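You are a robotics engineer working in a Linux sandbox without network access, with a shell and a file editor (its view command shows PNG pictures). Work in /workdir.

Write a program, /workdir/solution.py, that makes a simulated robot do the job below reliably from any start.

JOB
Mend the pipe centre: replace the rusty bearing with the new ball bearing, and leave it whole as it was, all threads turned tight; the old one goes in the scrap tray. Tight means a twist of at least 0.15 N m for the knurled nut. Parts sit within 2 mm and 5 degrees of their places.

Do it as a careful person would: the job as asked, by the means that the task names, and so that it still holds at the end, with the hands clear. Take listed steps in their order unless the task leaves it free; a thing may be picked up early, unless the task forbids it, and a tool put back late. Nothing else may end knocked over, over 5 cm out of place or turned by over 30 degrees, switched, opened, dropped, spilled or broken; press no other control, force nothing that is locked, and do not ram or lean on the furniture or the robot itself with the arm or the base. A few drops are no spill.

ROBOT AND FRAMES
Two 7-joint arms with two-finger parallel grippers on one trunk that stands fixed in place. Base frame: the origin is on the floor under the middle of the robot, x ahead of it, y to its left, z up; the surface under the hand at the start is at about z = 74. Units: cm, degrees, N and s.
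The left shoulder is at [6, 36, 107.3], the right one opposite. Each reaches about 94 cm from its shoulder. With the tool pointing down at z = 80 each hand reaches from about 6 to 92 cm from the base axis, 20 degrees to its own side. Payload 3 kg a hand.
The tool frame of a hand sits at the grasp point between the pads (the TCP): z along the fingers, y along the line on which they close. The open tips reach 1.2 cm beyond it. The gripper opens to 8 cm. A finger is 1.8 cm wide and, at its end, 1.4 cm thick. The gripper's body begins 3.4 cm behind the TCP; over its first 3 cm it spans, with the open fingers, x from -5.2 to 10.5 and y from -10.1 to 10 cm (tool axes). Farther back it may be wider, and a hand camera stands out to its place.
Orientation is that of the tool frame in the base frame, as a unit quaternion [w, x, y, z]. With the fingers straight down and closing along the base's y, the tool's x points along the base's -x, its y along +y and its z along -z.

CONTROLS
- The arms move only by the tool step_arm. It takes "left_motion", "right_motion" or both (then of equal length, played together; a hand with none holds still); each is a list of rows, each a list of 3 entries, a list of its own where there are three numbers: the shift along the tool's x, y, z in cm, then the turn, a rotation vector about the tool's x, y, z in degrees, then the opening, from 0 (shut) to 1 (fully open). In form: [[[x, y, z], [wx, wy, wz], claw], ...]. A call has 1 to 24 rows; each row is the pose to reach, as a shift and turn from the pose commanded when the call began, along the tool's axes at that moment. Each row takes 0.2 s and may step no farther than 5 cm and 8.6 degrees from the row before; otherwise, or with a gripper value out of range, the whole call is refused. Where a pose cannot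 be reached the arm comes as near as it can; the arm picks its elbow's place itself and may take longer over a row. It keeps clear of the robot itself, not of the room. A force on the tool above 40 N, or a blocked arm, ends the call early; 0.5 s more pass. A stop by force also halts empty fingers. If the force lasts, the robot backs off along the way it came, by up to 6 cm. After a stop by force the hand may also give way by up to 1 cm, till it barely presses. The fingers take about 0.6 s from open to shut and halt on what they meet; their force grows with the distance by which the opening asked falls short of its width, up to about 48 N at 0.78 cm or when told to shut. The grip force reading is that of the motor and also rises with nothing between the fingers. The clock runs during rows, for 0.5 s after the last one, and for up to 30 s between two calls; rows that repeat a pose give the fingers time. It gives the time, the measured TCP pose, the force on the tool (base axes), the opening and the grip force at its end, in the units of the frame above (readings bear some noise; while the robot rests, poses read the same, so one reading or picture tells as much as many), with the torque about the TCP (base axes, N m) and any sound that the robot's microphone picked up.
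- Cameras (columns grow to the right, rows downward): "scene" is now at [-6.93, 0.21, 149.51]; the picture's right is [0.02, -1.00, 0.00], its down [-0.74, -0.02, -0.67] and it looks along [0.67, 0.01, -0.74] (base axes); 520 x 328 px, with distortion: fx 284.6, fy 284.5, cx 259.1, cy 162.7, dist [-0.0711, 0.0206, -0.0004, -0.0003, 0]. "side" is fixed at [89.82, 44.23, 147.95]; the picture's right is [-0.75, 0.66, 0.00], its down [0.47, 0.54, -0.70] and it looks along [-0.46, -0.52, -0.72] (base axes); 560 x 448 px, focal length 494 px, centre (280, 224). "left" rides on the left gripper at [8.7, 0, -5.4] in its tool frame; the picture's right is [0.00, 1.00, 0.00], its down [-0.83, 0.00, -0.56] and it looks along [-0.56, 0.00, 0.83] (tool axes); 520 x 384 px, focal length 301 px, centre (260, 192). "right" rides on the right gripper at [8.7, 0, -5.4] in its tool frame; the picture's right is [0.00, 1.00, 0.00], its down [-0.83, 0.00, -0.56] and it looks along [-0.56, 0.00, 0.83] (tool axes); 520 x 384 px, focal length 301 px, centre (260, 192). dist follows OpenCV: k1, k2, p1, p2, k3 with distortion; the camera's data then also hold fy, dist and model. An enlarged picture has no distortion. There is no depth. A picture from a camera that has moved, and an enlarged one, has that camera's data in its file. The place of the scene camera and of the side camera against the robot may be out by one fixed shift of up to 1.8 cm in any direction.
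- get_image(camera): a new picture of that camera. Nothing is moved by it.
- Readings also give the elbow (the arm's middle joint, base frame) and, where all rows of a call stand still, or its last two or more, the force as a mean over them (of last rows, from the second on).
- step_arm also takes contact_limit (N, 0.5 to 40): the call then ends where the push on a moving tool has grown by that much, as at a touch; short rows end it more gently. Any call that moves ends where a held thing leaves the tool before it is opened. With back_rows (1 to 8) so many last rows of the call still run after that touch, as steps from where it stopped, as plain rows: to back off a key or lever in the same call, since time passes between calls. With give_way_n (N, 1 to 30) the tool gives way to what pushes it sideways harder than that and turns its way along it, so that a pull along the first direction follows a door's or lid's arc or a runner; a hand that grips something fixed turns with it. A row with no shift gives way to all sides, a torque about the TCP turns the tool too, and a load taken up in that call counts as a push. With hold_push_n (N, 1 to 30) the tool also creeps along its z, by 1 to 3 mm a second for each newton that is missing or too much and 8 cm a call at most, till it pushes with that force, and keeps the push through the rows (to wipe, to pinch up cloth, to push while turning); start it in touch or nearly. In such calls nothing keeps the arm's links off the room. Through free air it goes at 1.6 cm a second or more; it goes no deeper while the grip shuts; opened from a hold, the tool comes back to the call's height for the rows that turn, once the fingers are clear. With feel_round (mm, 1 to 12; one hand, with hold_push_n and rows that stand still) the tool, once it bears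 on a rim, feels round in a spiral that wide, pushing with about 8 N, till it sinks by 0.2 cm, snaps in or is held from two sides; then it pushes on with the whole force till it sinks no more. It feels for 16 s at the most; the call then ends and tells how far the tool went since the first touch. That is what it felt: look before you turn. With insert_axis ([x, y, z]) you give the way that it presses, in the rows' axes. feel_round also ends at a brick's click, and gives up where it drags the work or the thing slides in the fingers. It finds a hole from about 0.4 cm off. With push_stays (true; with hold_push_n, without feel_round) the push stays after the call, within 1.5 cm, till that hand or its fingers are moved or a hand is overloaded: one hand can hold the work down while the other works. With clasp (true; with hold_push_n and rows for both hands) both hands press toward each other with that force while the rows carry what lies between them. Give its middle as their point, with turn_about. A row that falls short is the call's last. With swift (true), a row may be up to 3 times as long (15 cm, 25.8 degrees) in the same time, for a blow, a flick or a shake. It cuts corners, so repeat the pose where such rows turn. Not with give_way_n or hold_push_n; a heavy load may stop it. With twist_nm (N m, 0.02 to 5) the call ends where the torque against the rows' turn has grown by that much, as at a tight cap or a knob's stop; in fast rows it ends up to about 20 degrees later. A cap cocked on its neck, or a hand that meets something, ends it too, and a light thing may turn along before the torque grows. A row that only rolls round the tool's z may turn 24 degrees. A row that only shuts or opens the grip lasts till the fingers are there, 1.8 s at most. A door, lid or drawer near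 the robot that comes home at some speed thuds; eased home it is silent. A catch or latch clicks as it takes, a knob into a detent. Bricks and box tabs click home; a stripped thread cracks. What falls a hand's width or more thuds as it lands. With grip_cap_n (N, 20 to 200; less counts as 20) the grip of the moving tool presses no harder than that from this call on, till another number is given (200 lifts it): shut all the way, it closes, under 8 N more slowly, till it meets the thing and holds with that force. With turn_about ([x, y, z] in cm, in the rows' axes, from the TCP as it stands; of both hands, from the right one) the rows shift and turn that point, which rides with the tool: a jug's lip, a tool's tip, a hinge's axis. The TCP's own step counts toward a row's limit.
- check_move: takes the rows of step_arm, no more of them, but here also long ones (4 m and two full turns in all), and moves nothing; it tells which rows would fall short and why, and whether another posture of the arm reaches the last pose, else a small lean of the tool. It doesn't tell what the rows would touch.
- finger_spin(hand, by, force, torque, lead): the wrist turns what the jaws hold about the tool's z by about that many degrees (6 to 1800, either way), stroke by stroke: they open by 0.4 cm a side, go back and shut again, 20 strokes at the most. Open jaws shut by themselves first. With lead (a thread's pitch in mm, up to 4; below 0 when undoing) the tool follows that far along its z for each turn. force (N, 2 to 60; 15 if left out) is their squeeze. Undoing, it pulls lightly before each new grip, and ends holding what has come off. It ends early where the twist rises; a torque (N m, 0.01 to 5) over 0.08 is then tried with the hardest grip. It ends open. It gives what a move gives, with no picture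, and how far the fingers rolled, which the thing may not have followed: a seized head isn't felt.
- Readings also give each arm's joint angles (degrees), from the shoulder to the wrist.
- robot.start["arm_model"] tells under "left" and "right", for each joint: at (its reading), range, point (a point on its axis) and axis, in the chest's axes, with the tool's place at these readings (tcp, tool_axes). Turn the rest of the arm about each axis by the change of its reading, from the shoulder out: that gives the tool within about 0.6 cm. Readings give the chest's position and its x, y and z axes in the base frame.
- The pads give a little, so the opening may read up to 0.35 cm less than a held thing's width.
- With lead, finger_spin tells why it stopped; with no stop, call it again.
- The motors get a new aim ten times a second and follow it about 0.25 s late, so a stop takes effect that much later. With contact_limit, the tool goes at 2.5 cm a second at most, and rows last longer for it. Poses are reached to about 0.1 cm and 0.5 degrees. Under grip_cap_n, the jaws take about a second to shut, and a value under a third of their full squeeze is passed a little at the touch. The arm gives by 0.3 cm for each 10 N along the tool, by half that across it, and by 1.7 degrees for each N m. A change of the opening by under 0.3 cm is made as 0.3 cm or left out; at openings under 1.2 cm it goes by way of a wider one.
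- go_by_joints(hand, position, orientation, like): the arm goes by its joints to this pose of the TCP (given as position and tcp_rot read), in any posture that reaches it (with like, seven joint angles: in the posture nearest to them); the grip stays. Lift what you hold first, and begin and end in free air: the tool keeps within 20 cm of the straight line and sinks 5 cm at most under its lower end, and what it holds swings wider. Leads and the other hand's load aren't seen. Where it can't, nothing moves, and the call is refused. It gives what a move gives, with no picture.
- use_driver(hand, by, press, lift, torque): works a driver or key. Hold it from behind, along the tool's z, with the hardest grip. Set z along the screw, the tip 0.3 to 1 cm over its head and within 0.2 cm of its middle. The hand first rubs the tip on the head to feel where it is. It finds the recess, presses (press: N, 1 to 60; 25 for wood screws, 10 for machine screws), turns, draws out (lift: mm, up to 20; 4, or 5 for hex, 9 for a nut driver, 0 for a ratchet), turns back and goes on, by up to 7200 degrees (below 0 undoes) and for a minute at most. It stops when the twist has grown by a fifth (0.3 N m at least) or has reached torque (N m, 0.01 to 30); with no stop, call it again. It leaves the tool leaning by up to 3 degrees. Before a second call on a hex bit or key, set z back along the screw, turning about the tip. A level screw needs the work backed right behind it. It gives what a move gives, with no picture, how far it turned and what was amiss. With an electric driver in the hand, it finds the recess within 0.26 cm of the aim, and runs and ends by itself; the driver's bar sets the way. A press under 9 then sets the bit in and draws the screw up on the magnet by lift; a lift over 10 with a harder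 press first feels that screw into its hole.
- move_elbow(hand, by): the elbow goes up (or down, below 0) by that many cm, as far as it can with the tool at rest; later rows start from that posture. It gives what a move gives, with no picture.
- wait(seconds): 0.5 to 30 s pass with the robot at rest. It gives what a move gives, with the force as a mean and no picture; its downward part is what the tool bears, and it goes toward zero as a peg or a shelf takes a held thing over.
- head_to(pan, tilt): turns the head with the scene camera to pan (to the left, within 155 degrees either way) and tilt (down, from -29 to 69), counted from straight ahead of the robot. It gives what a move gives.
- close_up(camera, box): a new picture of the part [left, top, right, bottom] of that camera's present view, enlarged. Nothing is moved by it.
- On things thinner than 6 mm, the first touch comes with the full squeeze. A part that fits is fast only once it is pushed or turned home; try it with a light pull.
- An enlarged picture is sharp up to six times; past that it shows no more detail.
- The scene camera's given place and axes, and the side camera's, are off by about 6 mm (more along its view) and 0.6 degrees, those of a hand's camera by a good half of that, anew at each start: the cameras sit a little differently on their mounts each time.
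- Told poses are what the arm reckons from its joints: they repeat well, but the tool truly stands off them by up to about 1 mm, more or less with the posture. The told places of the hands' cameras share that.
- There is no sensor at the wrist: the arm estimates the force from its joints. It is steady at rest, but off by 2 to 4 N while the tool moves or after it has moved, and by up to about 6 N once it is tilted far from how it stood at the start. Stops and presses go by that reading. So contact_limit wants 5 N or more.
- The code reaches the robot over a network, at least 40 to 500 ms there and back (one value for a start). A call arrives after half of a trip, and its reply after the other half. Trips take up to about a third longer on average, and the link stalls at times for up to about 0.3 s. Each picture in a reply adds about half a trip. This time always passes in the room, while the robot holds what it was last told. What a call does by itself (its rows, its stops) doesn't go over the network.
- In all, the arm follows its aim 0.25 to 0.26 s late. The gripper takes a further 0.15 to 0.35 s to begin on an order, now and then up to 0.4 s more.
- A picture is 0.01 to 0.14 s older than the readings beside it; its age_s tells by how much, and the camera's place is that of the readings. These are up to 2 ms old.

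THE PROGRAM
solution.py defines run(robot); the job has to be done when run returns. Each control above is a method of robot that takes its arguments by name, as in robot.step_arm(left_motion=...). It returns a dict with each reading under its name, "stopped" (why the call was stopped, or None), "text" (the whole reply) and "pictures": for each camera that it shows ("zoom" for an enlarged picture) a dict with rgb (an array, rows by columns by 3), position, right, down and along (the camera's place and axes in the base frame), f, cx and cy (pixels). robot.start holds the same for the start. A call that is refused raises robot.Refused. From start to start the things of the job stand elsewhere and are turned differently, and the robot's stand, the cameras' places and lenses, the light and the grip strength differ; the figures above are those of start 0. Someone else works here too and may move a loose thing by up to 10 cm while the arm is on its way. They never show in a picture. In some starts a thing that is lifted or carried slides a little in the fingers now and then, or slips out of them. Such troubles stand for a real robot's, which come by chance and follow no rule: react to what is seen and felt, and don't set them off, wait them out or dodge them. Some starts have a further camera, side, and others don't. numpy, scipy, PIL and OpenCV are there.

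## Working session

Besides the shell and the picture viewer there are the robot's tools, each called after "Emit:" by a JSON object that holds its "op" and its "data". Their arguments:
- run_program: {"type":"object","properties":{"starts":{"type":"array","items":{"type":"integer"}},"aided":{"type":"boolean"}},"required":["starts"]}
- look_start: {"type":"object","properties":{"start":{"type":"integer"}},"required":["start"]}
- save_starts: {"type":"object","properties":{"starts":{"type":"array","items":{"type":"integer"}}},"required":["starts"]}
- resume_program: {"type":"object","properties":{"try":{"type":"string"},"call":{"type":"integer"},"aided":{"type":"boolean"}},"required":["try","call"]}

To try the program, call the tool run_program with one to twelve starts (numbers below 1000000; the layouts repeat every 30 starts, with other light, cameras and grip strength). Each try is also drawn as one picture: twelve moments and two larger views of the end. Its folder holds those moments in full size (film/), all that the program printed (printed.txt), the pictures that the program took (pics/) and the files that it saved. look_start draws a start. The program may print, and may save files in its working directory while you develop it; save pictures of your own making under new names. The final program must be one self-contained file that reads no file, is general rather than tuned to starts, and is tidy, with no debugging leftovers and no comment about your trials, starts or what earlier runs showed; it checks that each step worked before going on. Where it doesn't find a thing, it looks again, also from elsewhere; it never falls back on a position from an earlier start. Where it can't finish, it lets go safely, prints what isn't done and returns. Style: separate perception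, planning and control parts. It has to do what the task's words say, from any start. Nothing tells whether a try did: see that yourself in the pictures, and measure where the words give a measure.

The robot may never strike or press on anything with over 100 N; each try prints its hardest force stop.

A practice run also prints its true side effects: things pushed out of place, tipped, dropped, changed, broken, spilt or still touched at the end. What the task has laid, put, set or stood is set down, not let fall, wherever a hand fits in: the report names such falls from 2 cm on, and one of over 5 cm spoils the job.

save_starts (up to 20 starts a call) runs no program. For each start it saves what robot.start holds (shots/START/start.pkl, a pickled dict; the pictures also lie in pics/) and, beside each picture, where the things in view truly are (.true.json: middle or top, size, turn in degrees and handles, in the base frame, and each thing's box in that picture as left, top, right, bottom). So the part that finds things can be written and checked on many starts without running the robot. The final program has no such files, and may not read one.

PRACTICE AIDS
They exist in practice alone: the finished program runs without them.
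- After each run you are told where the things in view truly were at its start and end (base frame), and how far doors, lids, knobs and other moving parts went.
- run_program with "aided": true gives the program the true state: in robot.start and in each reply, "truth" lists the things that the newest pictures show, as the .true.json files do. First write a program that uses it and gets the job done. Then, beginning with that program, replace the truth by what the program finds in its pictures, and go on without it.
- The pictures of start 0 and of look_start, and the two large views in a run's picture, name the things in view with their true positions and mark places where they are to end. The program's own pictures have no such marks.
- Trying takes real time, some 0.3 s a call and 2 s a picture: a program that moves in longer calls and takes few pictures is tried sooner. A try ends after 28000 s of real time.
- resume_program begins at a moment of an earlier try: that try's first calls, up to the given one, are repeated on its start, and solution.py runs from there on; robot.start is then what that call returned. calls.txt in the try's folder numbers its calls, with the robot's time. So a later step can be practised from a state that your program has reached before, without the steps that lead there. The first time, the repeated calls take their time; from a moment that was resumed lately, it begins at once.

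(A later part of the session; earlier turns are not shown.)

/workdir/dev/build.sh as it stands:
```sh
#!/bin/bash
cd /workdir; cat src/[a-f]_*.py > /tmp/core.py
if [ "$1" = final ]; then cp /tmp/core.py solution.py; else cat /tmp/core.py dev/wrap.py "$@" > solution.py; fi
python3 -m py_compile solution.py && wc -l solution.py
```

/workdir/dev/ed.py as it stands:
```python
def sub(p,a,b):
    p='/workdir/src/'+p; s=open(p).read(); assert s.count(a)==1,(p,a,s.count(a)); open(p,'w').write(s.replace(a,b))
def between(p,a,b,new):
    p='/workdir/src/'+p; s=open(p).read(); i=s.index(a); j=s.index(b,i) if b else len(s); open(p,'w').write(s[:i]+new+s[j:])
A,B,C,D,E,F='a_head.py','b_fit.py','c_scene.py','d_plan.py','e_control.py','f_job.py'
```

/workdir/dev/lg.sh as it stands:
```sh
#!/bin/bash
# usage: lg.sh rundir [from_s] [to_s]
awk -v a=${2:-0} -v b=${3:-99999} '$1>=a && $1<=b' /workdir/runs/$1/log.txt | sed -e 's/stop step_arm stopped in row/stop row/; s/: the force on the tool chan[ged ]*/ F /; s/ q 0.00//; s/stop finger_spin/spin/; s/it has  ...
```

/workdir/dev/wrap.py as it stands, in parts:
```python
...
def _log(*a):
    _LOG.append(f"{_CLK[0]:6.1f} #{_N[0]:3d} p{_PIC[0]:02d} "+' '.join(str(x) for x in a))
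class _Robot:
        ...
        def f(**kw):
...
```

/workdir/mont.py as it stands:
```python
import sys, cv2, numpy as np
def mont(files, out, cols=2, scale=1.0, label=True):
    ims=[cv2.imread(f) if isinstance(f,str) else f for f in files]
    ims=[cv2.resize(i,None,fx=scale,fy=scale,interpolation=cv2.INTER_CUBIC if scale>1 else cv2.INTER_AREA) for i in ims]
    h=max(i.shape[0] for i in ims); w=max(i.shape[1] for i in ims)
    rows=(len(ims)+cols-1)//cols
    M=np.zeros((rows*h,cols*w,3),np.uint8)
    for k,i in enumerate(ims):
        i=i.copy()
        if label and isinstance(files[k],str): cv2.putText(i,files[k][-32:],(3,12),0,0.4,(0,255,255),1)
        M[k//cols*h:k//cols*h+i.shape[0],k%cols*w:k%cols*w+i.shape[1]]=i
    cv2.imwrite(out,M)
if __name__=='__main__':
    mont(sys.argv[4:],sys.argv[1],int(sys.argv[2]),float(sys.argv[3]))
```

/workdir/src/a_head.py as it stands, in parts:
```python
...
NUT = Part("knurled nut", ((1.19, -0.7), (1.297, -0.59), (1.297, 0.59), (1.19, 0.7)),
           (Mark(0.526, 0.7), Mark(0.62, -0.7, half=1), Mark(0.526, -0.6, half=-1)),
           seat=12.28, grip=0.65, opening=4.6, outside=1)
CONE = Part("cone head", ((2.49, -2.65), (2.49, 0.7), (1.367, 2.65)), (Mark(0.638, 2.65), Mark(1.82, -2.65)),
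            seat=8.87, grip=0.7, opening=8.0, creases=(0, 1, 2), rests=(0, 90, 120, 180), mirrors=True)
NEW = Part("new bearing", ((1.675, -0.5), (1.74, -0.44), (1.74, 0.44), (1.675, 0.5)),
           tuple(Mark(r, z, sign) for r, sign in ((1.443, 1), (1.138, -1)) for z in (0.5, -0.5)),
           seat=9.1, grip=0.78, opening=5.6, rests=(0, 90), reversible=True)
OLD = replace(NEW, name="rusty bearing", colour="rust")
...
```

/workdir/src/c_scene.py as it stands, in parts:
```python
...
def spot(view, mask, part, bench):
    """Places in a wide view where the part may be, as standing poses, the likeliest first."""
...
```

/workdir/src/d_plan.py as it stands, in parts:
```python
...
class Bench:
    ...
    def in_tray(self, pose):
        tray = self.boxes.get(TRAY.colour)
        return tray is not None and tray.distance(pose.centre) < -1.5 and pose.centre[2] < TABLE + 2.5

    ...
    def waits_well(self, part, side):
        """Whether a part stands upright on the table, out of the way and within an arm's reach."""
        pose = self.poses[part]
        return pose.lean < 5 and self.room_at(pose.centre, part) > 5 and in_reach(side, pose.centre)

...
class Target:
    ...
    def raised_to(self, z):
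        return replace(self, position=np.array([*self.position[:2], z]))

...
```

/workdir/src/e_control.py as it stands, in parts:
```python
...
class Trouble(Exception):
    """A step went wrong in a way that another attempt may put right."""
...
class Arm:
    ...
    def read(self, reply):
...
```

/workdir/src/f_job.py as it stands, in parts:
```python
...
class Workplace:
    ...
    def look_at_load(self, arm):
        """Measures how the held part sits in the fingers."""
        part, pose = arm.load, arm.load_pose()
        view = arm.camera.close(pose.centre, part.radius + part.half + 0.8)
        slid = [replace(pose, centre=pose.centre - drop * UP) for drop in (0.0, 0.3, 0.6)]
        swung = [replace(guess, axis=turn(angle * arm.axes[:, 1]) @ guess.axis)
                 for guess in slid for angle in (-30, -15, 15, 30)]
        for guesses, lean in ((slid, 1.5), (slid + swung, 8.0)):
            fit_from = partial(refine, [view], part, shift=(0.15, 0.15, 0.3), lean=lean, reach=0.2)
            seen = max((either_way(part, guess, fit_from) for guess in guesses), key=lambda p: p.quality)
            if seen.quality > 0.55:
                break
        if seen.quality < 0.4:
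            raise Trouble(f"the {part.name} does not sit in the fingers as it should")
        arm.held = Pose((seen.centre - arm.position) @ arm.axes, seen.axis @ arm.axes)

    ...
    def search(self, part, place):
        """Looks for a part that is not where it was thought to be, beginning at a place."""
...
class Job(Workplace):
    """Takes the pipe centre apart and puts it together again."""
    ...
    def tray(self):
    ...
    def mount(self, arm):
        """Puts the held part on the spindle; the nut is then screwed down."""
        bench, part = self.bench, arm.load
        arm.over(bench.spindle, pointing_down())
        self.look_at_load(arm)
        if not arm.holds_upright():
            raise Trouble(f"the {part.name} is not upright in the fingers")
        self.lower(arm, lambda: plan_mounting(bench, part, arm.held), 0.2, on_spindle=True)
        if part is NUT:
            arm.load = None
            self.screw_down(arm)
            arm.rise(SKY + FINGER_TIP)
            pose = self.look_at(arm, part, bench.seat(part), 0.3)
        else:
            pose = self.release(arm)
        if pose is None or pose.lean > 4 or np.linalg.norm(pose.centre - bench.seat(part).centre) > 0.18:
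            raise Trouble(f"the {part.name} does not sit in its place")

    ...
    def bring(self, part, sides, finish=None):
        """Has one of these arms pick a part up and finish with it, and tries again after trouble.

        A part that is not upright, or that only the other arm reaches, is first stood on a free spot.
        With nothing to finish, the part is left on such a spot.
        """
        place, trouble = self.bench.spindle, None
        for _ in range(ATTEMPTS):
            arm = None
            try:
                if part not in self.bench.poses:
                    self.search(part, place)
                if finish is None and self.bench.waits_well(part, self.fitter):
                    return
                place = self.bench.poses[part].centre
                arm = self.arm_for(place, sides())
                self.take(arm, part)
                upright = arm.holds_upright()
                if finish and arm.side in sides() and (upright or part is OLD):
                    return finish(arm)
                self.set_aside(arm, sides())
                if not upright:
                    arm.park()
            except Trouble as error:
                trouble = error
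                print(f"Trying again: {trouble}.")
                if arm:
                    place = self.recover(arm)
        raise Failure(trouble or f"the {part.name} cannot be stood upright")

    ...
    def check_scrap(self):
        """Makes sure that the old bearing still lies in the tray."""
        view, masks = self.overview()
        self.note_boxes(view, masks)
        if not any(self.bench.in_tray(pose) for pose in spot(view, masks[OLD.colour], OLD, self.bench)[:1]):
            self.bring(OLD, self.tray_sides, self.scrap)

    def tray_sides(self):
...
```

Emit:
{"op": "run_program", "data": {"starts": [60,61,62,63,64,65,66,67,68,69,70,71]}}

```text
start 60: the program ran to its end; ended at 749 s after 252 calls; force stops 0; side effects: none; picture: runs/024_start60/film.png
truly, at the start (base frame, cm): ball bearing middle [63.5, -29.0, 76.5], turned -91.0 degrees; cone head middle [57.0, -5.0, 82.8], turned -90.0 degrees; knurled nut middle [57.0, -5.0, 86.3], turned -90.0 degrees; scrap top [55.0, 20.0, 74.4], turned -87.0 degrees; scrap tray middle [55.0, 20.0, 75.4], turned -87.0 degrees; bearing carton middle [63.5, -29.0, 75.0], turned -97.0 degrees; leaflet middle [82.9, -1.8, 87.3], turned -86.0 degrees; lid middle [92.0, -55.0, 89.3], turned -90.0 degrees
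truly, at the end (base frame, cm): ball bearing middle [57.0, -5.0, 83.1], turned -92.0 degrees; cone head middle [57.0, -5.0, 82.8], turned -105.0 degrees; knurled nut middle [57.0, -5.0, 86.3], turned 74.0 degrees; rusty bearing middle [55.0, 19.9, 74.9], turned -90.0 degrees; scrap top [55.0, 20.0, 74.4], turned -87.0 degrees; bearing carton middle [63.5, -29.0, 75.0], turned -97.0 degrees; scrap tray middle [55.0, 20.0, 75.4], turned -87.0 degrees
Trying again: the new bearing slipped out of the fingers.
Trying again: the cone head slipped out of the fingers.
The pipe centre is mended and its nut is tight; the rusty bearing lies in the scrap tray.

start 61: the program ran to its end; ended at 703 s after 210 calls; force stops 0; side effects: none; picture: runs/024_start61/film.png
truly, at the start (base frame, cm): ball bearing middle [55.2, -10.2, 76.5], turned -79.0 degrees; cone head middle [62.0, 0.0, 82.8], turned -90.0 degrees; knurled nut middle [62.0, 0.0, 86.3], turned -90.0 degrees; scrap top [60.0, 25.0, 74.4], turned -87.0 degrees; leaflet middle [79.6, -7.7, 87.3], turned -81.0 degrees; bearing carton middle [55.2, -10.2, 75.0], turned -85.0 degrees; scrap tray middle [60.0, 25.0, 75.4], turned -87.0 degrees; lid middle [97.0, -50.0, 89.3], turned -90.0 degrees
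truly, at the end (base frame, cm): ball bearing middle [62.0, 0.0, 83.1], turned -93.0 degrees; cone head middle [62.0, 0.0, 82.8], turned -90.0 degrees; knurled nut middle [62.0, 0.0, 86.3], turned 75.0 degrees; rusty bearing middle [59.8, 25.1, 74.9], turned -91.0 degrees; scrap top [60.0, 25.0, 74.4], turned -87.0 degrees; scrap tray middle [60.0, 25.0, 75.4], turned -87.0 degrees
The pipe centre is mended and its nut is tight; the rusty bearing lies in the scrap tray.

start 62: the program ran to its end; ended at 695 s after 210 calls; force stops 0; side effects: none; picture: runs/024_start62/film.png
truly, at the start (base frame, cm): ball bearing middle [43.5, -4.4, 76.5], turned -90.0 degrees; cone head middle [57.0, 5.0, 82.8], turned -90.0 degrees; knurled nut middle [57.0, 5.0, 86.3], turned -90.0 degrees; scrap top [55.0, 30.0, 74.4], turned -87.0 degrees; scrap tray middle [55.0, 30.0, 75.4], turned -87.0 degrees; bearing carton middle [43.5, -4.4, 75.0], turned -96.0 degrees; leaflet middle [78.8, 12.8, 87.3], turned -92.0 degrees
truly, at the end (base frame, cm): ball bearing middle [57.0, 5.0, 83.1], turned -91.0 degrees; cone head middle [57.0, 5.0, 82.8], turned -91.0 degrees; knurled nut middle [57.0, 5.0, 86.3], turned 74.0 degrees; rusty bearing middle [55.1, 30.0, 74.9], turned -90.0 degrees; scrap top [55.0, 30.0, 74.4], turned -87.0 degrees; scrap tray middle [55.0, 30.0, 75.4], turned -87.0 degrees
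The pipe centre is mended and its nut is tight; the rusty bearing lies in the scrap tray.

start 63: the program ran to its end; ended at 785 s after 232 calls; force stops 0; side effects: none; picture: runs/024_start63/film.png
truly, at the start (base frame, cm): ball bearing middle [58.8, -15.4, 76.5], turned -69.0 degrees; cone head middle [57.0, 5.0, 82.8], turned -90.0 degrees; knurled nut middle [57.0, 5.0, 86.3], turned -90.0 degrees; scrap top [55.0, 30.0, 74.4], turned -87.0 degrees; bearing carton middle [58.8, -15.4, 75.0], turned -75.0 degrees; scrap tray middle [55.0, 30.0, 75.4], turned -87.0 degrees
truly, at the end (base frame, cm): ball bearing middle [57.0, 5.0, 83.1], turned -71.0 degrees; cone head middle [57.0, 5.0, 82.8], turned -142.0 degrees; knurled nut middle [57.0, 5.0, 86.3], turned 88.0 degrees; rusty bearing middle [55.0, 30.1, 74.9], turned -90.0 degrees; scrap top [55.0, 30.0, 74.4], turned -87.0 degrees; scrap tray middle [55.0, 30.0, 75.4], turned -87.0 degrees; bearing carton middle [58.8, -15.4, 75.0], turned -75.0 degrees
The pipe centre is mended and its nut is tight; the rusty bearing lies in the scrap tray.

start 64: the program ran to its end; ended at 711 s after 209 calls; force stops 0; side effects: none; picture: runs/024_start64/film.png
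truly, at the start (base frame, cm): ball bearing middle [57.8, -17.8, 76.5], turned -73.0 degrees; cone head middle [57.0, -5.0, 82.8], turned -90.0 degrees; knurled nut middle [57.0, -5.0, 86.3], turned -90.0 degrees; scrap top [55.0, 20.0, 74.4], turned -87.0 degrees; bearing carton middle [57.8, -17.8, 75.0], turned -79.0 degrees; leaflet middle [78.4, -15.6, 87.3], turned -78.0 degrees; scrap tray middle [55.0, 20.0, 75.4], turned -87.0 degrees
truly, at the end (base frame, cm): ball bearing middle [57.0, -5.0, 83.1], turned -43.0 degrees; cone head middle [57.0, -5.0, 82.8], turned -89.0 degrees; knurled nut middle [57.0, -5.0, 86.3], turned 88.0 degrees; rusty bearing middle [55.1, 20.1, 74.9], turned -90.0 degrees; scrap top [55.0, 20.0, 74.4], turned -87.0 degrees; scrap tray middle [55.0, 20.0, 75.4], turned -87.0 degrees; bearing carton middle [57.8, -17.8, 75.0], turned -79.0 degrees
The pipe centre is mended and its nut is tight; the rusty bearing lies in the scrap tray.

start 65: the program ran to its end; ended at 663 s after 202 calls; force stops 0; side effects: none; picture: runs/024_start65/film.png
truly, at the start (base frame, cm): ball bearing middle [55.9, -24.7, 76.5], turned -123.0 degrees; cone head middle [57.0, -10.0, 82.8], turned -90.0 degrees; knurled nut middle [57.0, -10.0, 86.3], turned -90.0 degrees; scrap top [55.0, 15.0, 74.4], turned -87.0 degrees; scrap tray middle [55.0, 15.0, 75.4], turned -87.0 degrees; bearing carton middle [55.9, -24.7, 75.0], turned -129.0 degrees
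truly, at the end (base frame, cm): ball bearing middle [57.0, -10.0, 83.1], turned -124.0 degrees; cone head middle [57.0, -10.0, 82.8], turned -91.0 degrees; knurled nut middle [57.0, -10.0, 86.3], turned 74.0 degrees; rusty bearing middle [55.1, 14.8, 74.9], turned -90.0 degrees; scrap top [55.0, 15.0, 74.4], turned -87.0 degrees; bearing carton middle [55.9, -24.7, 75.0], turned -129.0 degrees; scrap tray middle [55.0, 15.0, 75.4], turned -87.0 degrees
The pipe centre is mended and its nut is tight; the rusty bearing lies in the scrap tray.

start 66: the program ran to its end; ended at 937 s after 345 calls; force stops 0; side effects: none; picture: runs/024_start66/film.png
truly, at the start (base frame, cm): ball bearing middle [58.6, -14.2, 76.5], turned -102.0 degrees; cone head middle [62.0, 5.0, 82.8], turned -90.0 degrees; knurled nut middle [62.0, 5.0, 86.3], turned -90.0 degrees; scrap top [60.0, 30.0, 74.4], turned -87.0 degrees; bearing carton middle [58.6, -14.2, 75.0], turned -108.0 degrees; scrap tray middle [60.0, 30.0, 75.4], turned -87.0 degrees
truly, at the end (base frame, cm): ball bearing middle [62.0, 5.0, 83.1], turned -102.0 degrees; cone head middle [62.0, 5.0, 82.8], turned -98.0 degrees; knurled nut middle [62.0, 5.0, 86.3], turned -175.0 degrees; rusty bearing middle [59.7, 30.0, 74.9], turned -84.0 degrees; scrap top [60.0, 30.0, 74.4], turned -87.0 degrees; scrap tray middle [60.0, 30.0, 75.4], turned -87.0 degrees; bearing carton middle [58.6, -14.2, 75.0], turned -108.0 degrees
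Trying again: the knurled nut slipped out of the fingers.
Trying again: the knurled nut slipped out of the fingers.
The pipe centre is mended and its nut is tight; the rusty bearing lies in the scrap tray.

start 67: the program ran to its end; ended at 740 s after 257 calls; force stops 0; side effects: none; picture: runs/024_start67/film.png
truly, at the start (base frame, cm): ball bearing middle [60.6, -20.9, 76.5], turned -102.0 degrees; cone head middle [62.0, 0.0, 82.8], turned -90.0 degrees; knurled nut middle [62.0, 0.0, 86.3], turned -90.0 degrees; scrap top [60.0, 25.0, 74.4], turned -87.0 degrees; bearing carton middle [60.6, -20.9, 75.0], turned -108.0 degrees; scrap tray middle [60.0, 25.0, 75.4], turned -87.0 degrees; leaflet middle [91.0, 1.8, 87.3], turned -80.0 degrees
truly, at the end (base frame, cm): ball bearing middle [62.0, 0.0, 83.1], turned -104.0 degrees; cone head middle [62.0, 0.0, 82.8], turned -124.0 degrees; knurled nut middle [62.0, 0.0, 86.3], turned 73.0 degrees; rusty bearing middle [59.8, 24.5, 74.9], turned -86.0 degrees; scrap top [60.0, 25.0, 74.4], turned -87.0 degrees; scrap tray middle [60.0, 25.0, 75.4], turned -87.0 degrees; bearing carton middle [60.6, -20.7, 75.0], turned -107.0 degrees
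Trying again: the new bearing slipped out of the fingers.
Trying again: the cone head is not where it was.
The pipe centre is mended and its nut is tight; the rusty bearing lies in the scrap tray.

start 68: the program ran to its end; ended at 712 s after 209 calls; force stops 0; side effects: none; picture: runs/024_start68/film.png
truly, at the start (base frame, cm): ball bearing middle [58.7, -14.2, 76.5], turned -107.0 degrees; cone head middle [57.0, 5.0, 82.8], turned -90.0 degrees; knurled nut middle [57.0, 5.0, 86.3], turned -90.0 degrees; scrap top [55.0, 30.0, 74.4], turned -87.0 degrees; scrap tray middle [55.0, 30.0, 75.4], turned -87.0 degrees; bearing carton middle [58.7, -14.2, 75.0], turned -113.0 degrees; leaflet middle [83.4, -8.0, 87.3], turned -99.0 degrees
truly, at the end (base frame, cm): ball bearing middle [57.0, 5.0, 83.1], turned -106.0 degrees; cone head middle [57.0, 4.9, 82.8], turned -89.0 degrees; knurled nut middle [57.0, 5.0, 86.3], turned -107.0 degrees; rusty bearing middle [55.2, 30.4, 74.9], turned -90.0 degrees; scrap top [55.0, 30.0, 74.4], turned -87.0 degrees; scrap tray middle [55.0, 30.0, 75.4], turned -87.0 degrees; bearing carton middle [58.7, -14.2, 75.0], turned -113.0 degrees
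Trying again: the knurled nut does not sit in the fingers as it should.
The pipe centre is mended and its nut is tight; the rusty bearing lies in the scrap tray.

start 69: the program ran to its end; ended at 760 s after 222 calls; force stops 0; side effects: none; picture: runs/024_start69/film.png
truly, at the start (base frame, cm): ball bearing middle [41.5, -21.1, 76.5], turned -69.0 degrees; cone head middle [57.0, -5.0, 82.8], turned -90.0 degrees; knurled nut middle [57.0, -5.0, 86.3], turned -90.0 degrees; scrap top [55.0, 20.0, 74.4], turned -87.0 degrees; scrap tray middle [55.0, 20.0, 75.4], turned -87.0 degrees; bearing carton middle [41.5, -21.1, 75.0], turned -75.0 degrees; leaflet middle [81.9, 7.1, 87.3], turned -102.0 degrees
truly, at the end (base frame, cm): ball bearing middle [57.0, -5.0, 83.1], turned -66.0 degrees; cone head middle [56.9, -5.0, 82.8], turned -90.0 degrees; knurled nut middle [57.0, -5.0, 86.3], turned 74.0 degrees; rusty bearing middle [54.7, 20.2, 74.9], turned -92.0 degrees; scrap top [55.1, 20.0, 74.4], turned -87.0 degrees; bearing carton middle [41.5, -21.1, 75.0], turned -75.0 degrees; scrap tray middle [55.1, 20.0, 75.4], turned -87.0 degrees
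Trying again: the rusty bearing slipped out of the fingers.
The pipe centre is mended and its nut is tight; the rusty bearing lies in the scrap tray.

start 70: the program ran to its end; ended at 781 s after 213 calls; force stops 0; side effects: none; picture: runs/024_start70/film.png
truly, at the start (base frame, cm): ball bearing middle [45.2, -22.4, 76.5], turned -122.0 degrees; cone head middle [57.0, 0.0, 82.8], turned -90.0 degrees; knurled nut middle [57.0, 0.0, 86.3], turned -90.0 degrees; scrap top [55.0, 25.0, 74.4], turned -87.0 degrees; leaflet middle [76.9, -9.7, 87.3], turned -78.0 degrees; bearing carton middle [45.2, -22.4, 75.0], turned -128.0 degrees; scrap tray middle [55.0, 25.0, 75.4], turned -87.0 degrees
truly, at the end (base frame, cm): ball bearing middle [57.0, 0.0, 83.1], turned -123.0 degrees; cone head middle [57.0, 0.0, 82.8], turned -135.0 degrees; knurled nut middle [57.0, 0.0, 86.3], turned 151.0 degrees; rusty bearing middle [54.8, 25.2, 74.9], turned -90.0 degrees; scrap top [55.0, 25.0, 74.4], turned -87.0 degrees; bearing carton middle [45.2, -22.4, 75.0], turned -128.0 degrees; scrap tray middle [55.0, 25.0, 75.4], turned -87.0 degrees
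The pipe centre is mended and its nut is tight; the rusty bearing lies in the scrap tray.

start 71: the program ran to its end; ended at 694 s after 212 calls; force stops 0; side effects: none; picture: runs/024_start71/film.png
truly, at the start (base frame, cm): ball bearing middle [59.4, -28.0, 76.5], turned -126.0 degrees; cone head middle [62.0, -5.0, 82.8], turned -90.0 degrees; knurled nut middle [62.0, -5.0, 86.3], turned -90.0 degrees; scrap top [60.0, 20.0, 74.4], turned -87.0 degrees; scrap tray middle [60.0, 20.0, 75.4], turned -87.0 degrees; bearing carton middle [59.4, -28.0, 75.0], turned -132.0 degrees
truly, at the end (base frame, cm): ball bearing middle [62.0, -5.0, 83.1], turned -127.0 degrees; cone head middle [62.0, -5.0, 82.8], turned -135.0 degrees; knurled nut middle [62.0, -5.0, 86.3], turned 89.0 degrees; rusty bearing middle [60.3, 20.1, 74.9], turned -89.0 degrees; scrap top [60.0, 20.0, 74.4], turned -87.0 degrees; bearing carton middle [59.4, -28.0, 75.0], turned -132.0 degrees; scrap tray middle [60.0, 20.0, 75.4], turned -87.0 degrees
The pipe centre is mended and its nut is tight; the rusty bearing lies in the scrap tray.
```

View /workdir/runs/024_start68/film.png

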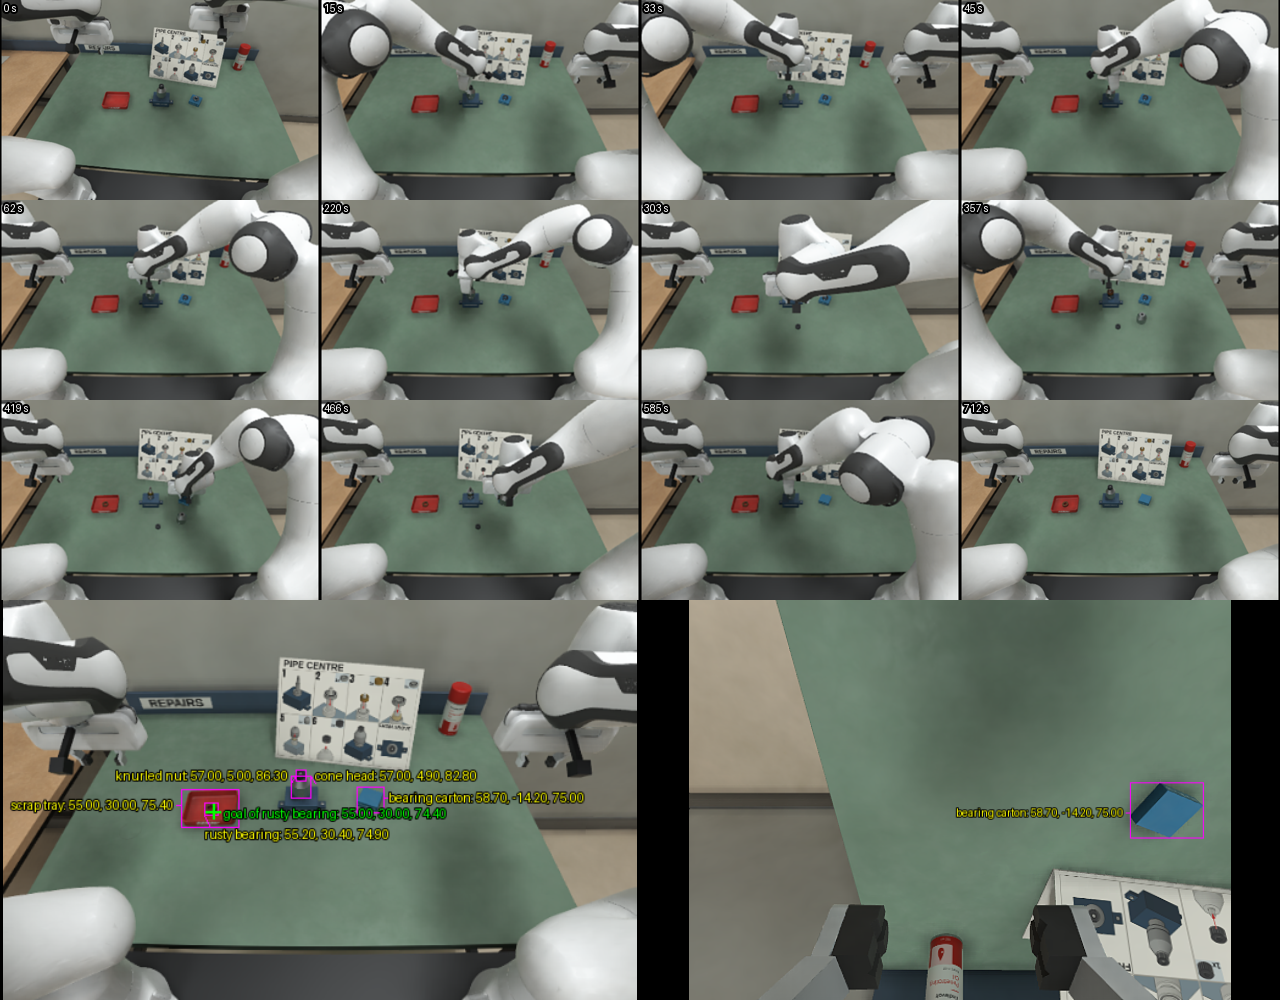

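```bash
cd /workdir; ls runs/024_start68/pics | wc -l; ls runs/024_start68/pics | grep png | tr '\n' ' '; echo; cut -c1-110 runs/024_start68/calls.txt | sed -n 38,80p
```

```text
108
000_left.png 000_right.png 000_scene.png 000_side.png 002_scene.png 005_zoom.png 008_zoom.png 009_zoom.png 011_zoom.png 013_zoom.png 018_zoom.png 021_zoom.png 023_zoom.png 029_zoom.png 030_zoom.png 032_zoom.png 034_zoom.png 039_zoom.png 042_zoom.png 044_zoom.png 048_zoom.png 065_zoom.png 066_zoom.png 068_zoom.png 079_zoom.png 082_zoom.png 085_zoom.png 096_zoom.png 097_zoom.png 106_zoom.png 109_zoom.png 114_zoom.png 124_zoom.png 131_zoom.png 135_zoom.png 138_zoom.png 140_zoom.png 146_zoom.png 151_zoom.png 160_zoom.png 165_zoom.png 169_zoom.png 173_zoom.png 178_zoom.png 187_zoom.png 193_zoom.png 196_zoom.png 200_zoom.png 206_zoom.png 214_zoom.png 220_zoom.png 228_zoom.png 235_zoom.png 238_zoom.png 
38 62.8 s close_up
39 63.4 s check_move
40 64.6 s step_arm
41 65.5 s step_arm
42 67.3 s step_arm
43 69.2 s step_arm
44 144.6 s finger_spin
45 219.8 s finger_spin
46 266.3 s finger_spin
47 267.2 s step_arm
48 269.0 s step_arm
49 274.1 s step_arm
50 277.0 s step_arm
51 277.2 s close_up
52 277.4 s close_up
53 279.9 s step_arm
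54 280.0 s close_up
55 285.2 s step_arm
56 287.5 s step_arm
57 289.1 s wait
58 290.4 s step_arm
59 293.8 s step_arm
60 295.5 s step_arm
61 299.1 s step_arm
62 302.8 s step_arm
63 302.9 s close_up
64 303.7 s check_move
65 305.5 s step_arm
66 305.7 s close_up
67 306.6 s check_move
68 308.4 s step_arm
69 308.6 s close_up
70 308.9 s check_move
71 310.1 s step_arm
72 311.0 s step_arm
73 314.4 s step_arm
74 316.3 s step_arm
75 318.2 s step_arm
76 320.1 s step_arm
77 322.4 s step_arm
78 326.4 s step_arm
79 326.6 s close_up
80 326.8 s close_up
```

```bash
cd /workdir; rm -f /tmp/m.png; python3 - <<'E'
import cv2,numpy as np
from mont import mont
ims=[cv2.resize(cv2.imread(f'runs/024_start68/pics/{n}_zoom.png'),(420,310)) for n in ('065','066','068','079')]
mont(ims,'/tmp/m.png',2,1)
E
```

```text
(no output)
```

View /tmp/m.png

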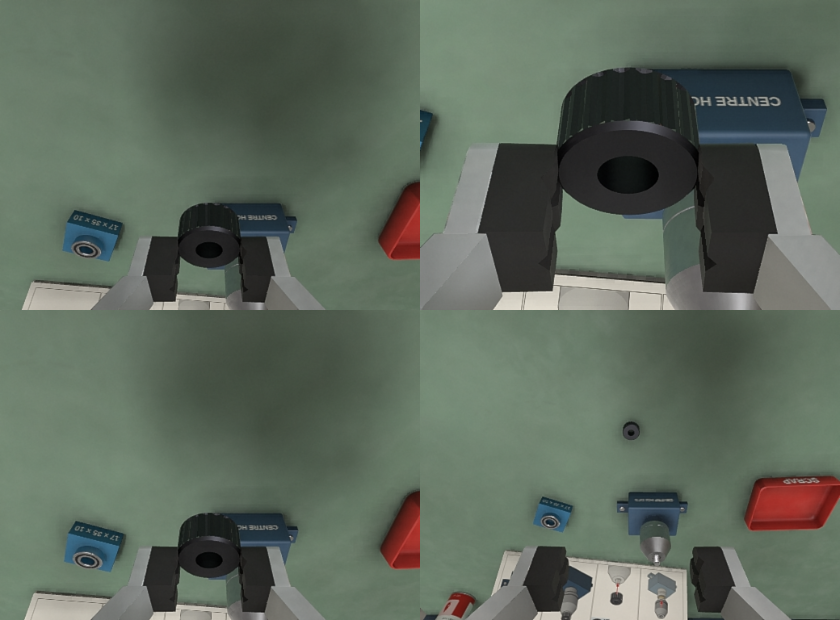

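```bash
cd /workdir; cat runs/024_start68/pics/066_zoom.json | head -30; rm -f /tmp/m.png; python3 - <<'E'
import cv2,numpy as np
from mont import mont
ims=[cv2.resize(cv2.imread(f'runs/024_start68/pics/{n}_zoom.png'),(420,310)) for n in ('066','214','220','228')]
mont(ims,'/tmp/m.png',2,1)
E
grep -h "load " runs/0[12]*/log.txt | python3 -c "
import sys,re,numpy as np
rows={}
for l in sys.stdin:
    m=re.search(r'load (\w+ \w+) \[([^\]]*)\].*lean ([\d.]+)',l)
    if m: rows.setdefault(m[1],[]).append([*map(float,m[2].split()),float(m[3])])
for k,v in rows.items():
    v=np.array(v); v=v[v[:,3]<8]; print(k,len(v),'x',np.percentile(v[:,0],[0,2,50,98,100]).round(2),'z',np.percentile(v[:,2],[0,2,50,98,100]).round(2))
"
```

```text
{"position": [32.17, 0.89, 95.49], "right": [-0.0023, 1.0, -0.0013], "down": [0.8255, 0.0026, 0.5643], "along": [0.5643, 0.0002, -0.8255], "f": 680.2, "cx": 260.0, "cy": -49.7, "age_s": 0.04}knurled nut 155 x [-0.19 -0.13 -0.01  0.09  0.24] z [0.46 0.5  0.71 1.33 1.58]
cone head 129 x [-0.15 -0.13 -0.02  0.07  0.09] z [0.59 0.62 0.7  0.9  1.07]
rusty bearing 88 x [-0.18 -0.15 -0.02  0.23  0.34] z [0.7  0.72 0.81 0.91 0.96]
new bearing 77 x [-0.07 -0.06  0.02  0.11  0.12] z [0.1  0.69 0.79 0.98 1.1 ]
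```

View /tmp/m.png

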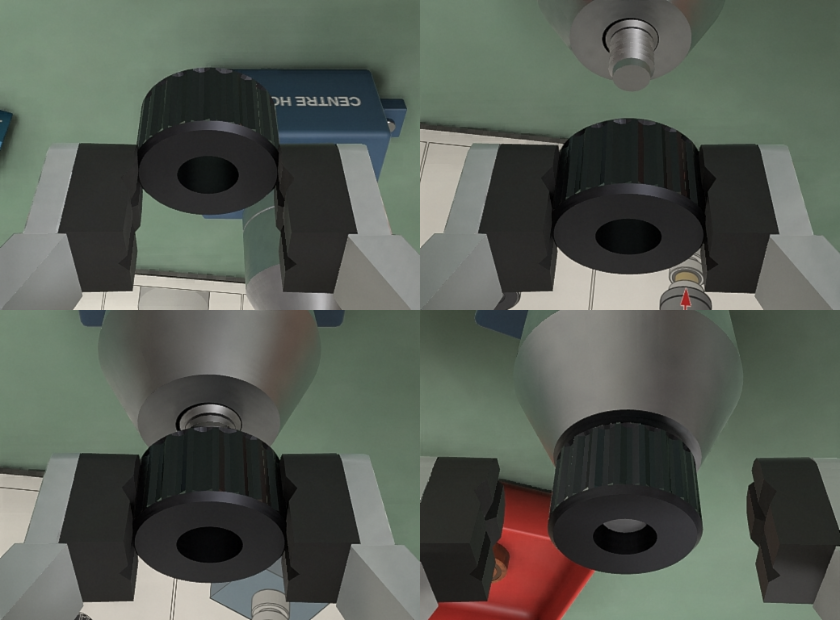

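```bash
cd /workdir; for f in runs/0[12]*/log.txt; do python3 - $f <<'E'
import sys,re
L=open(sys.argv[1]).read().split('\n')
for i,l in enumerate(L):
    m=re.search(r'load (knurled nut) \[([^\]]*)\]',l)
    if m and float(m[2].split()[2])>1.15:
        print(sys.argv[1][5:-8],l[:130]); 
        if i+1<len(L): print('      ->',L[i+1][:130])
E
done
```

```text
017_start6  279.8 # 61 p19 load knurled nut [-0.01  0.07  1.58] [45.67  5.02 88.59] lean 0.3 q 0.00 true [45.8, 4.9, 88.6] 0
      ->  289.7 # 67 p20 load knurled nut [-0.06  0.08  1.56] [45.65  4.96 74.67] lean 0.1 q 0.00 true [45.7, 4.9, 74.7] 0
017_start6  289.7 # 67 p20 load knurled nut [-0.06  0.08  1.56] [45.65  4.96 74.67] lean 0.1 q 0.00 true [45.7, 4.9, 74.7] 0
      ->  293.3 # 70 p21 look r knurled nut [45.64  4.96 74.7 ] lean 0.0 q 0.86 true [45.7, 4.9, 74.7] 0 
018_start34  353.2 # 59 p19 load knurled nut [ 0.02 -0.01  1.27] [40.87 -5.08 74.73] lean 0.6 q 0.00 true [40.9, -5.0, 74.7] 1
      ->  356.5 # 62 p20 look r knurled nut [40.87 -5.1  74.7 ] lean 0.0 q 0.89 true [40.9, -5.0, 74.7] 0 
018_start6  258.0 # 51 p18 load knurled nut [-0.02  0.07  1.36] [45.92  5.25 88.62] lean 0.7 q 0.00 true [46.0, 5.2, 88.6] 1
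      ->  268.1 # 56 p18   stop step_arm stopped in row 9 (right hand): the force on the tool changed [45.82, 5.05, 76.02] [-1.7, -0.2, 0.3
018_start6  269.7 # 58 p19 load knurled nut [0.04 0.07 1.34] [45.79  5.11 74.68] lean 0.3 q 0.00 true [45.9, 5.0, 74.7] 0
      ->  272.9 # 61 p20 look r knurled nut [45.79  5.1  74.7 ] lean 0.0 q 0.91 true [45.9, 5.0, 74.7] 0 
023_start37  333.0 # 93 p23 load knurled nut [-0.13 -0.11  1.19] [42.04 -3.97 74.59] lean 102.6 q 0.00 true [42.2, -3.9, 75.4] 100
      ->  343.5 # 99 p24 look r knurled nut [41.89 -4.34 75.3 ] lean 90.0 q 1.00 true [41.9, -4.3, 75.3] 90 
```

```bash
cd /workdir; python3 - <<'E'
exec(open('dev/ed.py').read())
sub(F,'''for drop in (0.0, 0.3, 0.6)]''','''for drop in np.arange(0, 1.3, 0.3)]''')
sub(F,'''for guess in slid for angle in (-30, -15, 15, 30)]''','''for guess in slid[:3] for angle in (-30, -15, 15, 30)]''')
E
cat > dev/probe2.py <<'E'

import fcntl as _f
def _mode():
    with open('/tmp/modes.txt','r+') as f:
        _f.flock(f,_f.LOCK_EX); l=f.read().split('\n'); f.seek(0); f.truncate(); f.write('\n'.join(l[1:])); print('MODE',l[0]); return l[0].split()
def _run(robot,_r=_run):
    """shallow holds: 'nut:2:0.9' grips the nut that much too high at its 2nd pick, without the program knowing"""
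    plan={}
    for w in _mode():
        n,k,v=w.split(':'); plan[n,int(k)]=float(v)
    count={}; old=Job.take; oldaim=Job.aim_at; cur=[0]
    def aim(s,arm,part):
        pose,t=oldaim(s,arm,part); return pose,t.raised_to(t.position[2]+cur[0])
    def take(s,arm,part):
        n={NUT:'nut',CONE:'cone',NEW:'new',OLD:'old'}[part]; count[n]=count.get(n,0)+1
        cur[0]=plan.get((n,count[n]),0)
        old(s,arm,part)
        arm.held.centre[2]-=cur[0]
        if cur[0]: _log('SHALLOW',n,cur[0])
    Job.take=take; Job.aim_at=aim
    _r(robot)
E
printf 'nut:2:0.95 new:1:0.6 cone:2:0.8 old:1:0.6\nnut:2:0.7 new:1:0.7 cone:1:0.9 old:1:0.7\nnut:2:1.05 cone:2:0.95\n' > /tmp/modes.txt; dev/build.sh dev/probe2.py
```

```text
1709 solution.py
```

Emit:
{"op": "run_program", "data": {"starts": [72,73,74], "aided": true}}

```text
start 72: the program ran to its end; ended at 545 s after 197 calls; force stops 0; side effects: none; picture: runs/025_start72/film.png
truly, at the start (base frame, cm): ball bearing middle [71.1, -20.8, 76.5], turned -114.0 degrees; cone head middle [62.0, -10.0, 82.8], turned -90.0 degrees; knurled nut middle [62.0, -10.0, 86.3], turned -90.0 degrees; scrap top [60.0, 15.0, 74.4], turned -87.0 degrees; scrap tray middle [60.0, 15.0, 75.4], turned -87.0 degrees; leaflet middle [89.2, -2.5, 87.3], turned -86.0 degrees; bearing carton middle [71.1, -20.8, 75.0], turned -120.0 degrees
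truly, at the end (base frame, cm): ball bearing middle [62.0, -10.0, 80.9], turned -90.0 degrees; spacer sleeve middle [62.0, -10.0, 82.0], turned -90.0 degrees; ball bearing middle [71.1, -20.8, 76.5], turned -114.0 degrees; cone head middle [52.1, -26.0, 76.7], turned -90.0 degrees; knurled nut middle [46.0, -14.0, 74.7], turned 101.0 degrees; rusty bearing middle [57.8, 12.3, 74.9], turned 87.0 degrees; scrap top [60.0, 15.0, 74.4], turned -87.0 degrees; scrap tray middle [60.0, 15.0, 75.4], turned -87.0 degrees
MODE nut:2:0.95 new:1:0.6 cone:2:0.8 old:1:0.6
Trying again: the rusty bearing slipped out of the fingers.
Trying again: the left hand finds no free way there.
Trying again: the left hand finds no free way there.
Trying again: the left hand finds no free way there.
Trying again: the left hand finds no free way there.
Trying again: the left hand finds no free way there.
Trying again: the left hand finds no free way there.
Trying again: the left hand finds no free way there.
Trying again: the left hand finds no free way there.
Trying again: the left hand finds no free way there.
Trying again: the left hand finds no free way there.
Trying again: the left hand finds no free way there.
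Trying again: the left hand finds no free way there.
Trying again: the left hand finds no free way there.
Trying again: the left hand finds no free way there.
Trying again: the left hand finds no free way there.
Stopped: the left hand finds no free way there. Not done: scrap the rusty bearing; fit the new bearing; put the cone head back; screw the nut on tight; check the scrap tray; take the hands clear.
calls 197 pics 44 real 216 []

start 73: the program ran to its end; ended at 738 s after 222 calls; force stops 0; side effects: none; picture: runs/025_start73/film.png
truly, at the start (base frame, cm): ball bearing middle [74.3, -29.1, 76.5], turned -98.0 degrees; cone head middle [72.0, -5.0, 82.8], turned -90.0 degrees; knurled nut middle [72.0, -5.0, 86.3], turned -90.0 degrees; scrap top [70.0, 20.0, 74.4], turned -87.0 degrees; scrap tray middle [70.0, 20.0, 75.4], turned -87.0 degrees; bearing carton middle [74.3, -29.1, 75.0], turned -104.0 degrees
truly, at the end (base frame, cm): ball bearing middle [72.0, -5.0, 83.1], turned -94.0 degrees; cone head middle [71.9, -5.0, 82.8], turned -89.0 degrees; knurled nut middle [72.0, -5.0, 86.3], turned 93.0 degrees; rusty bearing middle [70.4, 20.7, 74.9], turned -90.0 degrees; scrap top [70.0, 20.0, 74.4], turned -87.0 degrees
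MODE nut:2:1.05 cone:2:0.95
Trying again: the cone head is not where it was.
The pipe centre is mended and its nut is tight; the rusty bearing lies in the scrap tray.
calls 222 pics 52 real 298 ['wist 0.3']

start 74: the program ran to its end; ended at 684 s after 205 calls; force stops 0; side effects: none; picture: runs/025_start74/film.png
truly, at the start (base frame, cm): ball bearing middle [44.2, -20.4, 76.5], turned -88.0 degrees; cone head middle [57.0, -10.0, 82.8], turned -90.0 degrees; knurled nut middle [57.0, -10.0, 86.3], turned -90.0 degrees; scrap top [55.0, 15.0, 74.4], turned -87.0 degrees; bearing carton middle [44.2, -20.4, 75.0], turned -94.0 degrees; scrap tray middle [55.0, 15.0, 75.4], turned -87.0 degrees; leaflet middle [87.1, -5.4, 87.3], turned -93.0 degrees
truly, at the end (base frame, cm): ball bearing middle [57.0, -10.0, 83.1], turned -90.0 degrees; cone head middle [57.0, -10.1, 82.8], turned -90.0 degrees; knurled nut middle [57.0, -10.0, 86.3], turned 74.0 degrees; rusty bearing middle [54.8, 15.0, 74.9], turned -90.0 degrees; scrap top [55.0, 15.0, 74.4], turned -87.0 degrees; bearing carton middle [44.2, -20.4, 75.0], turned -94.0 degrees; scrap tray middle [55.0, 15.0, 75.4], turned -87.0 degrees
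MODE nut:2:0.7 new:1:0.7 cone:1:0.9 old:1:0.7
The pipe centre is mended and its nut is tight; the rusty bearing lies in the scrap tray.
calls 205 pics 48 real 291 ['wist 0.58']
```

```bash
cd /workdir; W=170 dev/lg.sh 025_start72 | sed -n '3p;16,34p'; echo; W=170 dev/lg.sh 025_start73 | tail -22
```

```text
 65.8 # 37 p15 survey {'navy': (array([ 61.93, -10.04]), 1), 'red': (array([59.82, 15.17]), 3), 'azure': (array([ 71.39, -20.9 ]), -28)} leaflet 18.7
 319.5 # 86 p23 stop row 8 (right hand) F [51.86, -26.06, 77.39] [-0.6, 2.2, -5.5] 4.97 
 321.2 # 88 p24 load cone [-0.05 0. 0.65] [ 51.91 -26.05 76.74] lean 0.3 true [52.0, -26.0, 76.7] 0
 325.1 # 91 p25 look r cone [ 51.99 -26.05 76.65] lean 0.0 q 0.67 true [52.1, -26.0, 76.7] 0 
 330.7 # 95 p26 look r rusty [ 61.87 -10.06 83.16] lean 0.4 q 0.90 true [62.0, -10.0, 83.1] 0 
 343.7 #103 p26 took rusty 3.35 [6, 25, 20, 112, -12, 45, 33]
 343.7 #103 p26 SHALLOW old 0.6
 343.7 #104 p27 load rusty [-0.05 -0.02 1.5 ] [ 61.84 -10.05 89.25] lean 0.4 true [61.9, -10.0, 89.2] 0
 358.7 #109 p27 stop row 19 (right hand): the held thing left the tool [57.74, 10.29, 79.69] [-2.5, -0.4, 0.4] 0.0 
 375.3 #117 p28 target [56.98 11.98 89.9 ] -45 0 5.6
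 378.3 #119 p29 look r rusty [57.74 12.21 74.9 ] lean 0.0 q 0.96 true [57.8, 12.3, 74.9] 180 
 378.3 #119 p29 search done rusty
 389.3 #124 p30 look l rusty [57.82 12.28 74.9 ] lean 0.0 q 0.96 true [57.8, 12.3, 74.9] 180 
 389.3 #124 p30 first_reachable !! the left hand finds no free way there
 389.3 #124 p30 take !! the left hand finds no free way there
 399.2 #129 p31 look l rusty [57.8 12.27 74.9 ] lean 0.0 q 0.97 true [57.8, 12.3, 74.9] 180 
 399.2 #129 p31 first_reachable !! the left hand finds no free way there
 399.2 #129 p31 take !! the left hand finds no free way there
 409.8 #134 p32 look l rusty [57.76 12.28 74.9 ] lean 0.0 q 0.97 true [57.8, 12.3, 74.9] 180 
 409.8 #134 p32 first_reachable !! the left hand finds no free way there

 426.9 #152 p38 look r cone None true [58.2, -14.9, 76.7] 0 guess [ 62.02 -20.99 76.65]
 426.9 #152 p38 take !! the cone is not where it was
 442.5 #160 p40 look r cone [ 58.22 -14.9 76.65] lean 0.0 q 0.79 true [58.2, -14.9, 76.7] 0 
 442.5 #160 p40 search done cone
 445.2 #163 p41 look r cone [ 58.23 -14.88 76.65] lean 0.0 q 0.80 true [58.2, -14.9, 76.7] 0 
 451.6 #167 p42 look r cone [ 58.24 -14.91 76.65] lean 0.0 q 0.67 true [58.2, -14.9, 76.7] 0 
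 460.8 #172 p42 took cone 4.99 [18, 30, 4, 123, -5, 26, 25]
 467.9 #175 p43 load cone [0.01 0. 0.58] [72. -5.05 91.41] lean 0.3 true [72.0, -5.0, 91.3] 0
 479.8 #181 p44 load cone [0.09 0.01 0.62] [71.92 -4.99 82.93] lean 0.2 true [71.9, -5.0, 82.8] 0
 484.7 #184 p45 look r cone [71.91 -5.01 82.91] lean 0.7 q 0.78 true [71.9, -5.0, 82.8] 0 
 488.1 #188 p46 look r nut [56.03 -6.97 74.7 ] lean 0.0 q 0.94 true [56.0, -7.0, 74.7] 0 
 496.2 #193 p47 look r nut [56.03 -6.99 74.7 ] lean 0.0 q 0.91 true [56.0, -7.0, 74.7] 0 
 504.6 #198 p47 took nut 2.46 [24, 34, 5, 120, -6, 27, 34]
 504.6 #198 p47 SHALLOW nut 1.05
 511.2 #201 p48 load nut [0.06 0.04 1.75] [71.94 -4.94 88.41] lean 0.5 true [71.9, -4.9, 88.4] 1
 516.2 #205 p49 load nut [ 0.04 -0. 1.78] [72. -5.02 87.22] lean 0.1 true [72.0, -5.0, 87.2] 0
 591.8 #206 p49 spin [72.06, -5.04, 88.5] [-0.9, 0.1, 0.4] 3.94 980.0
 654.9 #207 p49 spin [72.04, -5.03, 88.22] [0.3, 1.1, 0.0] 3.86 900.0
 718.4 #208 p49 spin the grip shut on nothing [72.91, -5.18, 88.25] [0.0, 0.1, -0.3] 0.0 352.0
 719.7 #210 p50 look r nut [72. -5.01 86.29] lean 0.1 q 0.58 true [72.0, -5.0, 86.3] 0 
 730.4 #217 p50 twist 0.3
 731.8 #219 p51 look r nut [72. -5.01 86.31] lean 0.1 q 0.75 true [72.0, -5.0, 86.3] 0 
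```

```bash
cd /workdir; python3 - <<'E'
exec(open('dev/ed.py').read())
sub(F,'''            raise Trouble(f"the {part.name} is not upright in the fingers")
''','''            raise Trouble(f"the {part.name} is not upright in the fingers")
        if part is NUT and arm.held.centre[2] > NUT.grip + 0.6:
            raise Trouble("the nut sits too low in the fingers to be turned")
''')
sub(F,'''                if finish is None and self.bench.waits_well(part, self.fitter):
                    return
''','''                if finish is None and self.bench.waits_well(part, self.fitter):
                    return
                if part is OLD and self.bench.in_tray(self.bench.poses[part]):
                    return
''')
sub(F,'''        if not any(self.bench.in_tray(pose) for pose in spot(view, masks[OLD.colour], OLD, self.bench)[:1]):
''','''        if not any(self.bench.in_tray(pose) for pose in spot(view, masks[OLD.colour], OLD, self.bench)[:1]):
            self.search(OLD, self.tray().centre)
''')
E
grep -n "def bring" -A32 src/f_job.py
```

```text
393:    def bring(self, part, sides, finish=None):
394-        """Has one of these arms pick a part up and finish with it, and tries again after trouble.
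395-
396-        A part that is not upright, or that only the other arm reaches, is first stood on a free spot.
397-        With nothing to finish, the part is left on such a spot.
398-        """
399-        place, trouble = self.bench.spindle, None
400-        for _ in range(ATTEMPTS):
401-            arm = None
402-            try:
403-                if part not in self.bench.poses:
404-                    self.search(part, place)
405-                if finish is None and self.bench.waits_well(part, self.fitter):
406-                    return
407-                if part is OLD and self.bench.in_tray(self.bench.poses[part]):
408-                    return
409-                place = self.bench.poses[part].centre
410-                arm = self.arm_for(place, sides())
411-                self.take(arm, part)
412-                upright = arm.holds_upright()
413-                if finish and arm.side in sides() and (upright or part is OLD):
414-                    return finish(arm)
415-                self.set_aside(arm, sides())
416-                if not upright:
417-                    arm.park()
418-            except Trouble as error:
419-                trouble = error
420-                print(f"Trying again: {trouble}.")
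421-                if arm:
422-                    place = self.recover(arm)
423-        raise Failure(trouble or f"the {part.name} cannot be stood upright")
424-
425-    def recover(self, arm):
```

```bash
cd /workdir; printf 'nut:2:0.95 new:1:0.6 cone:2:0.8 old:1:0.6\nnut:2:0.5 old:1:0.65\n\n\n\n\n\n\n\n\n\n\n\n' > /tmp/modes.txt; dev/build.sh dev/probe2.py
```

```text
1714 solution.py
```

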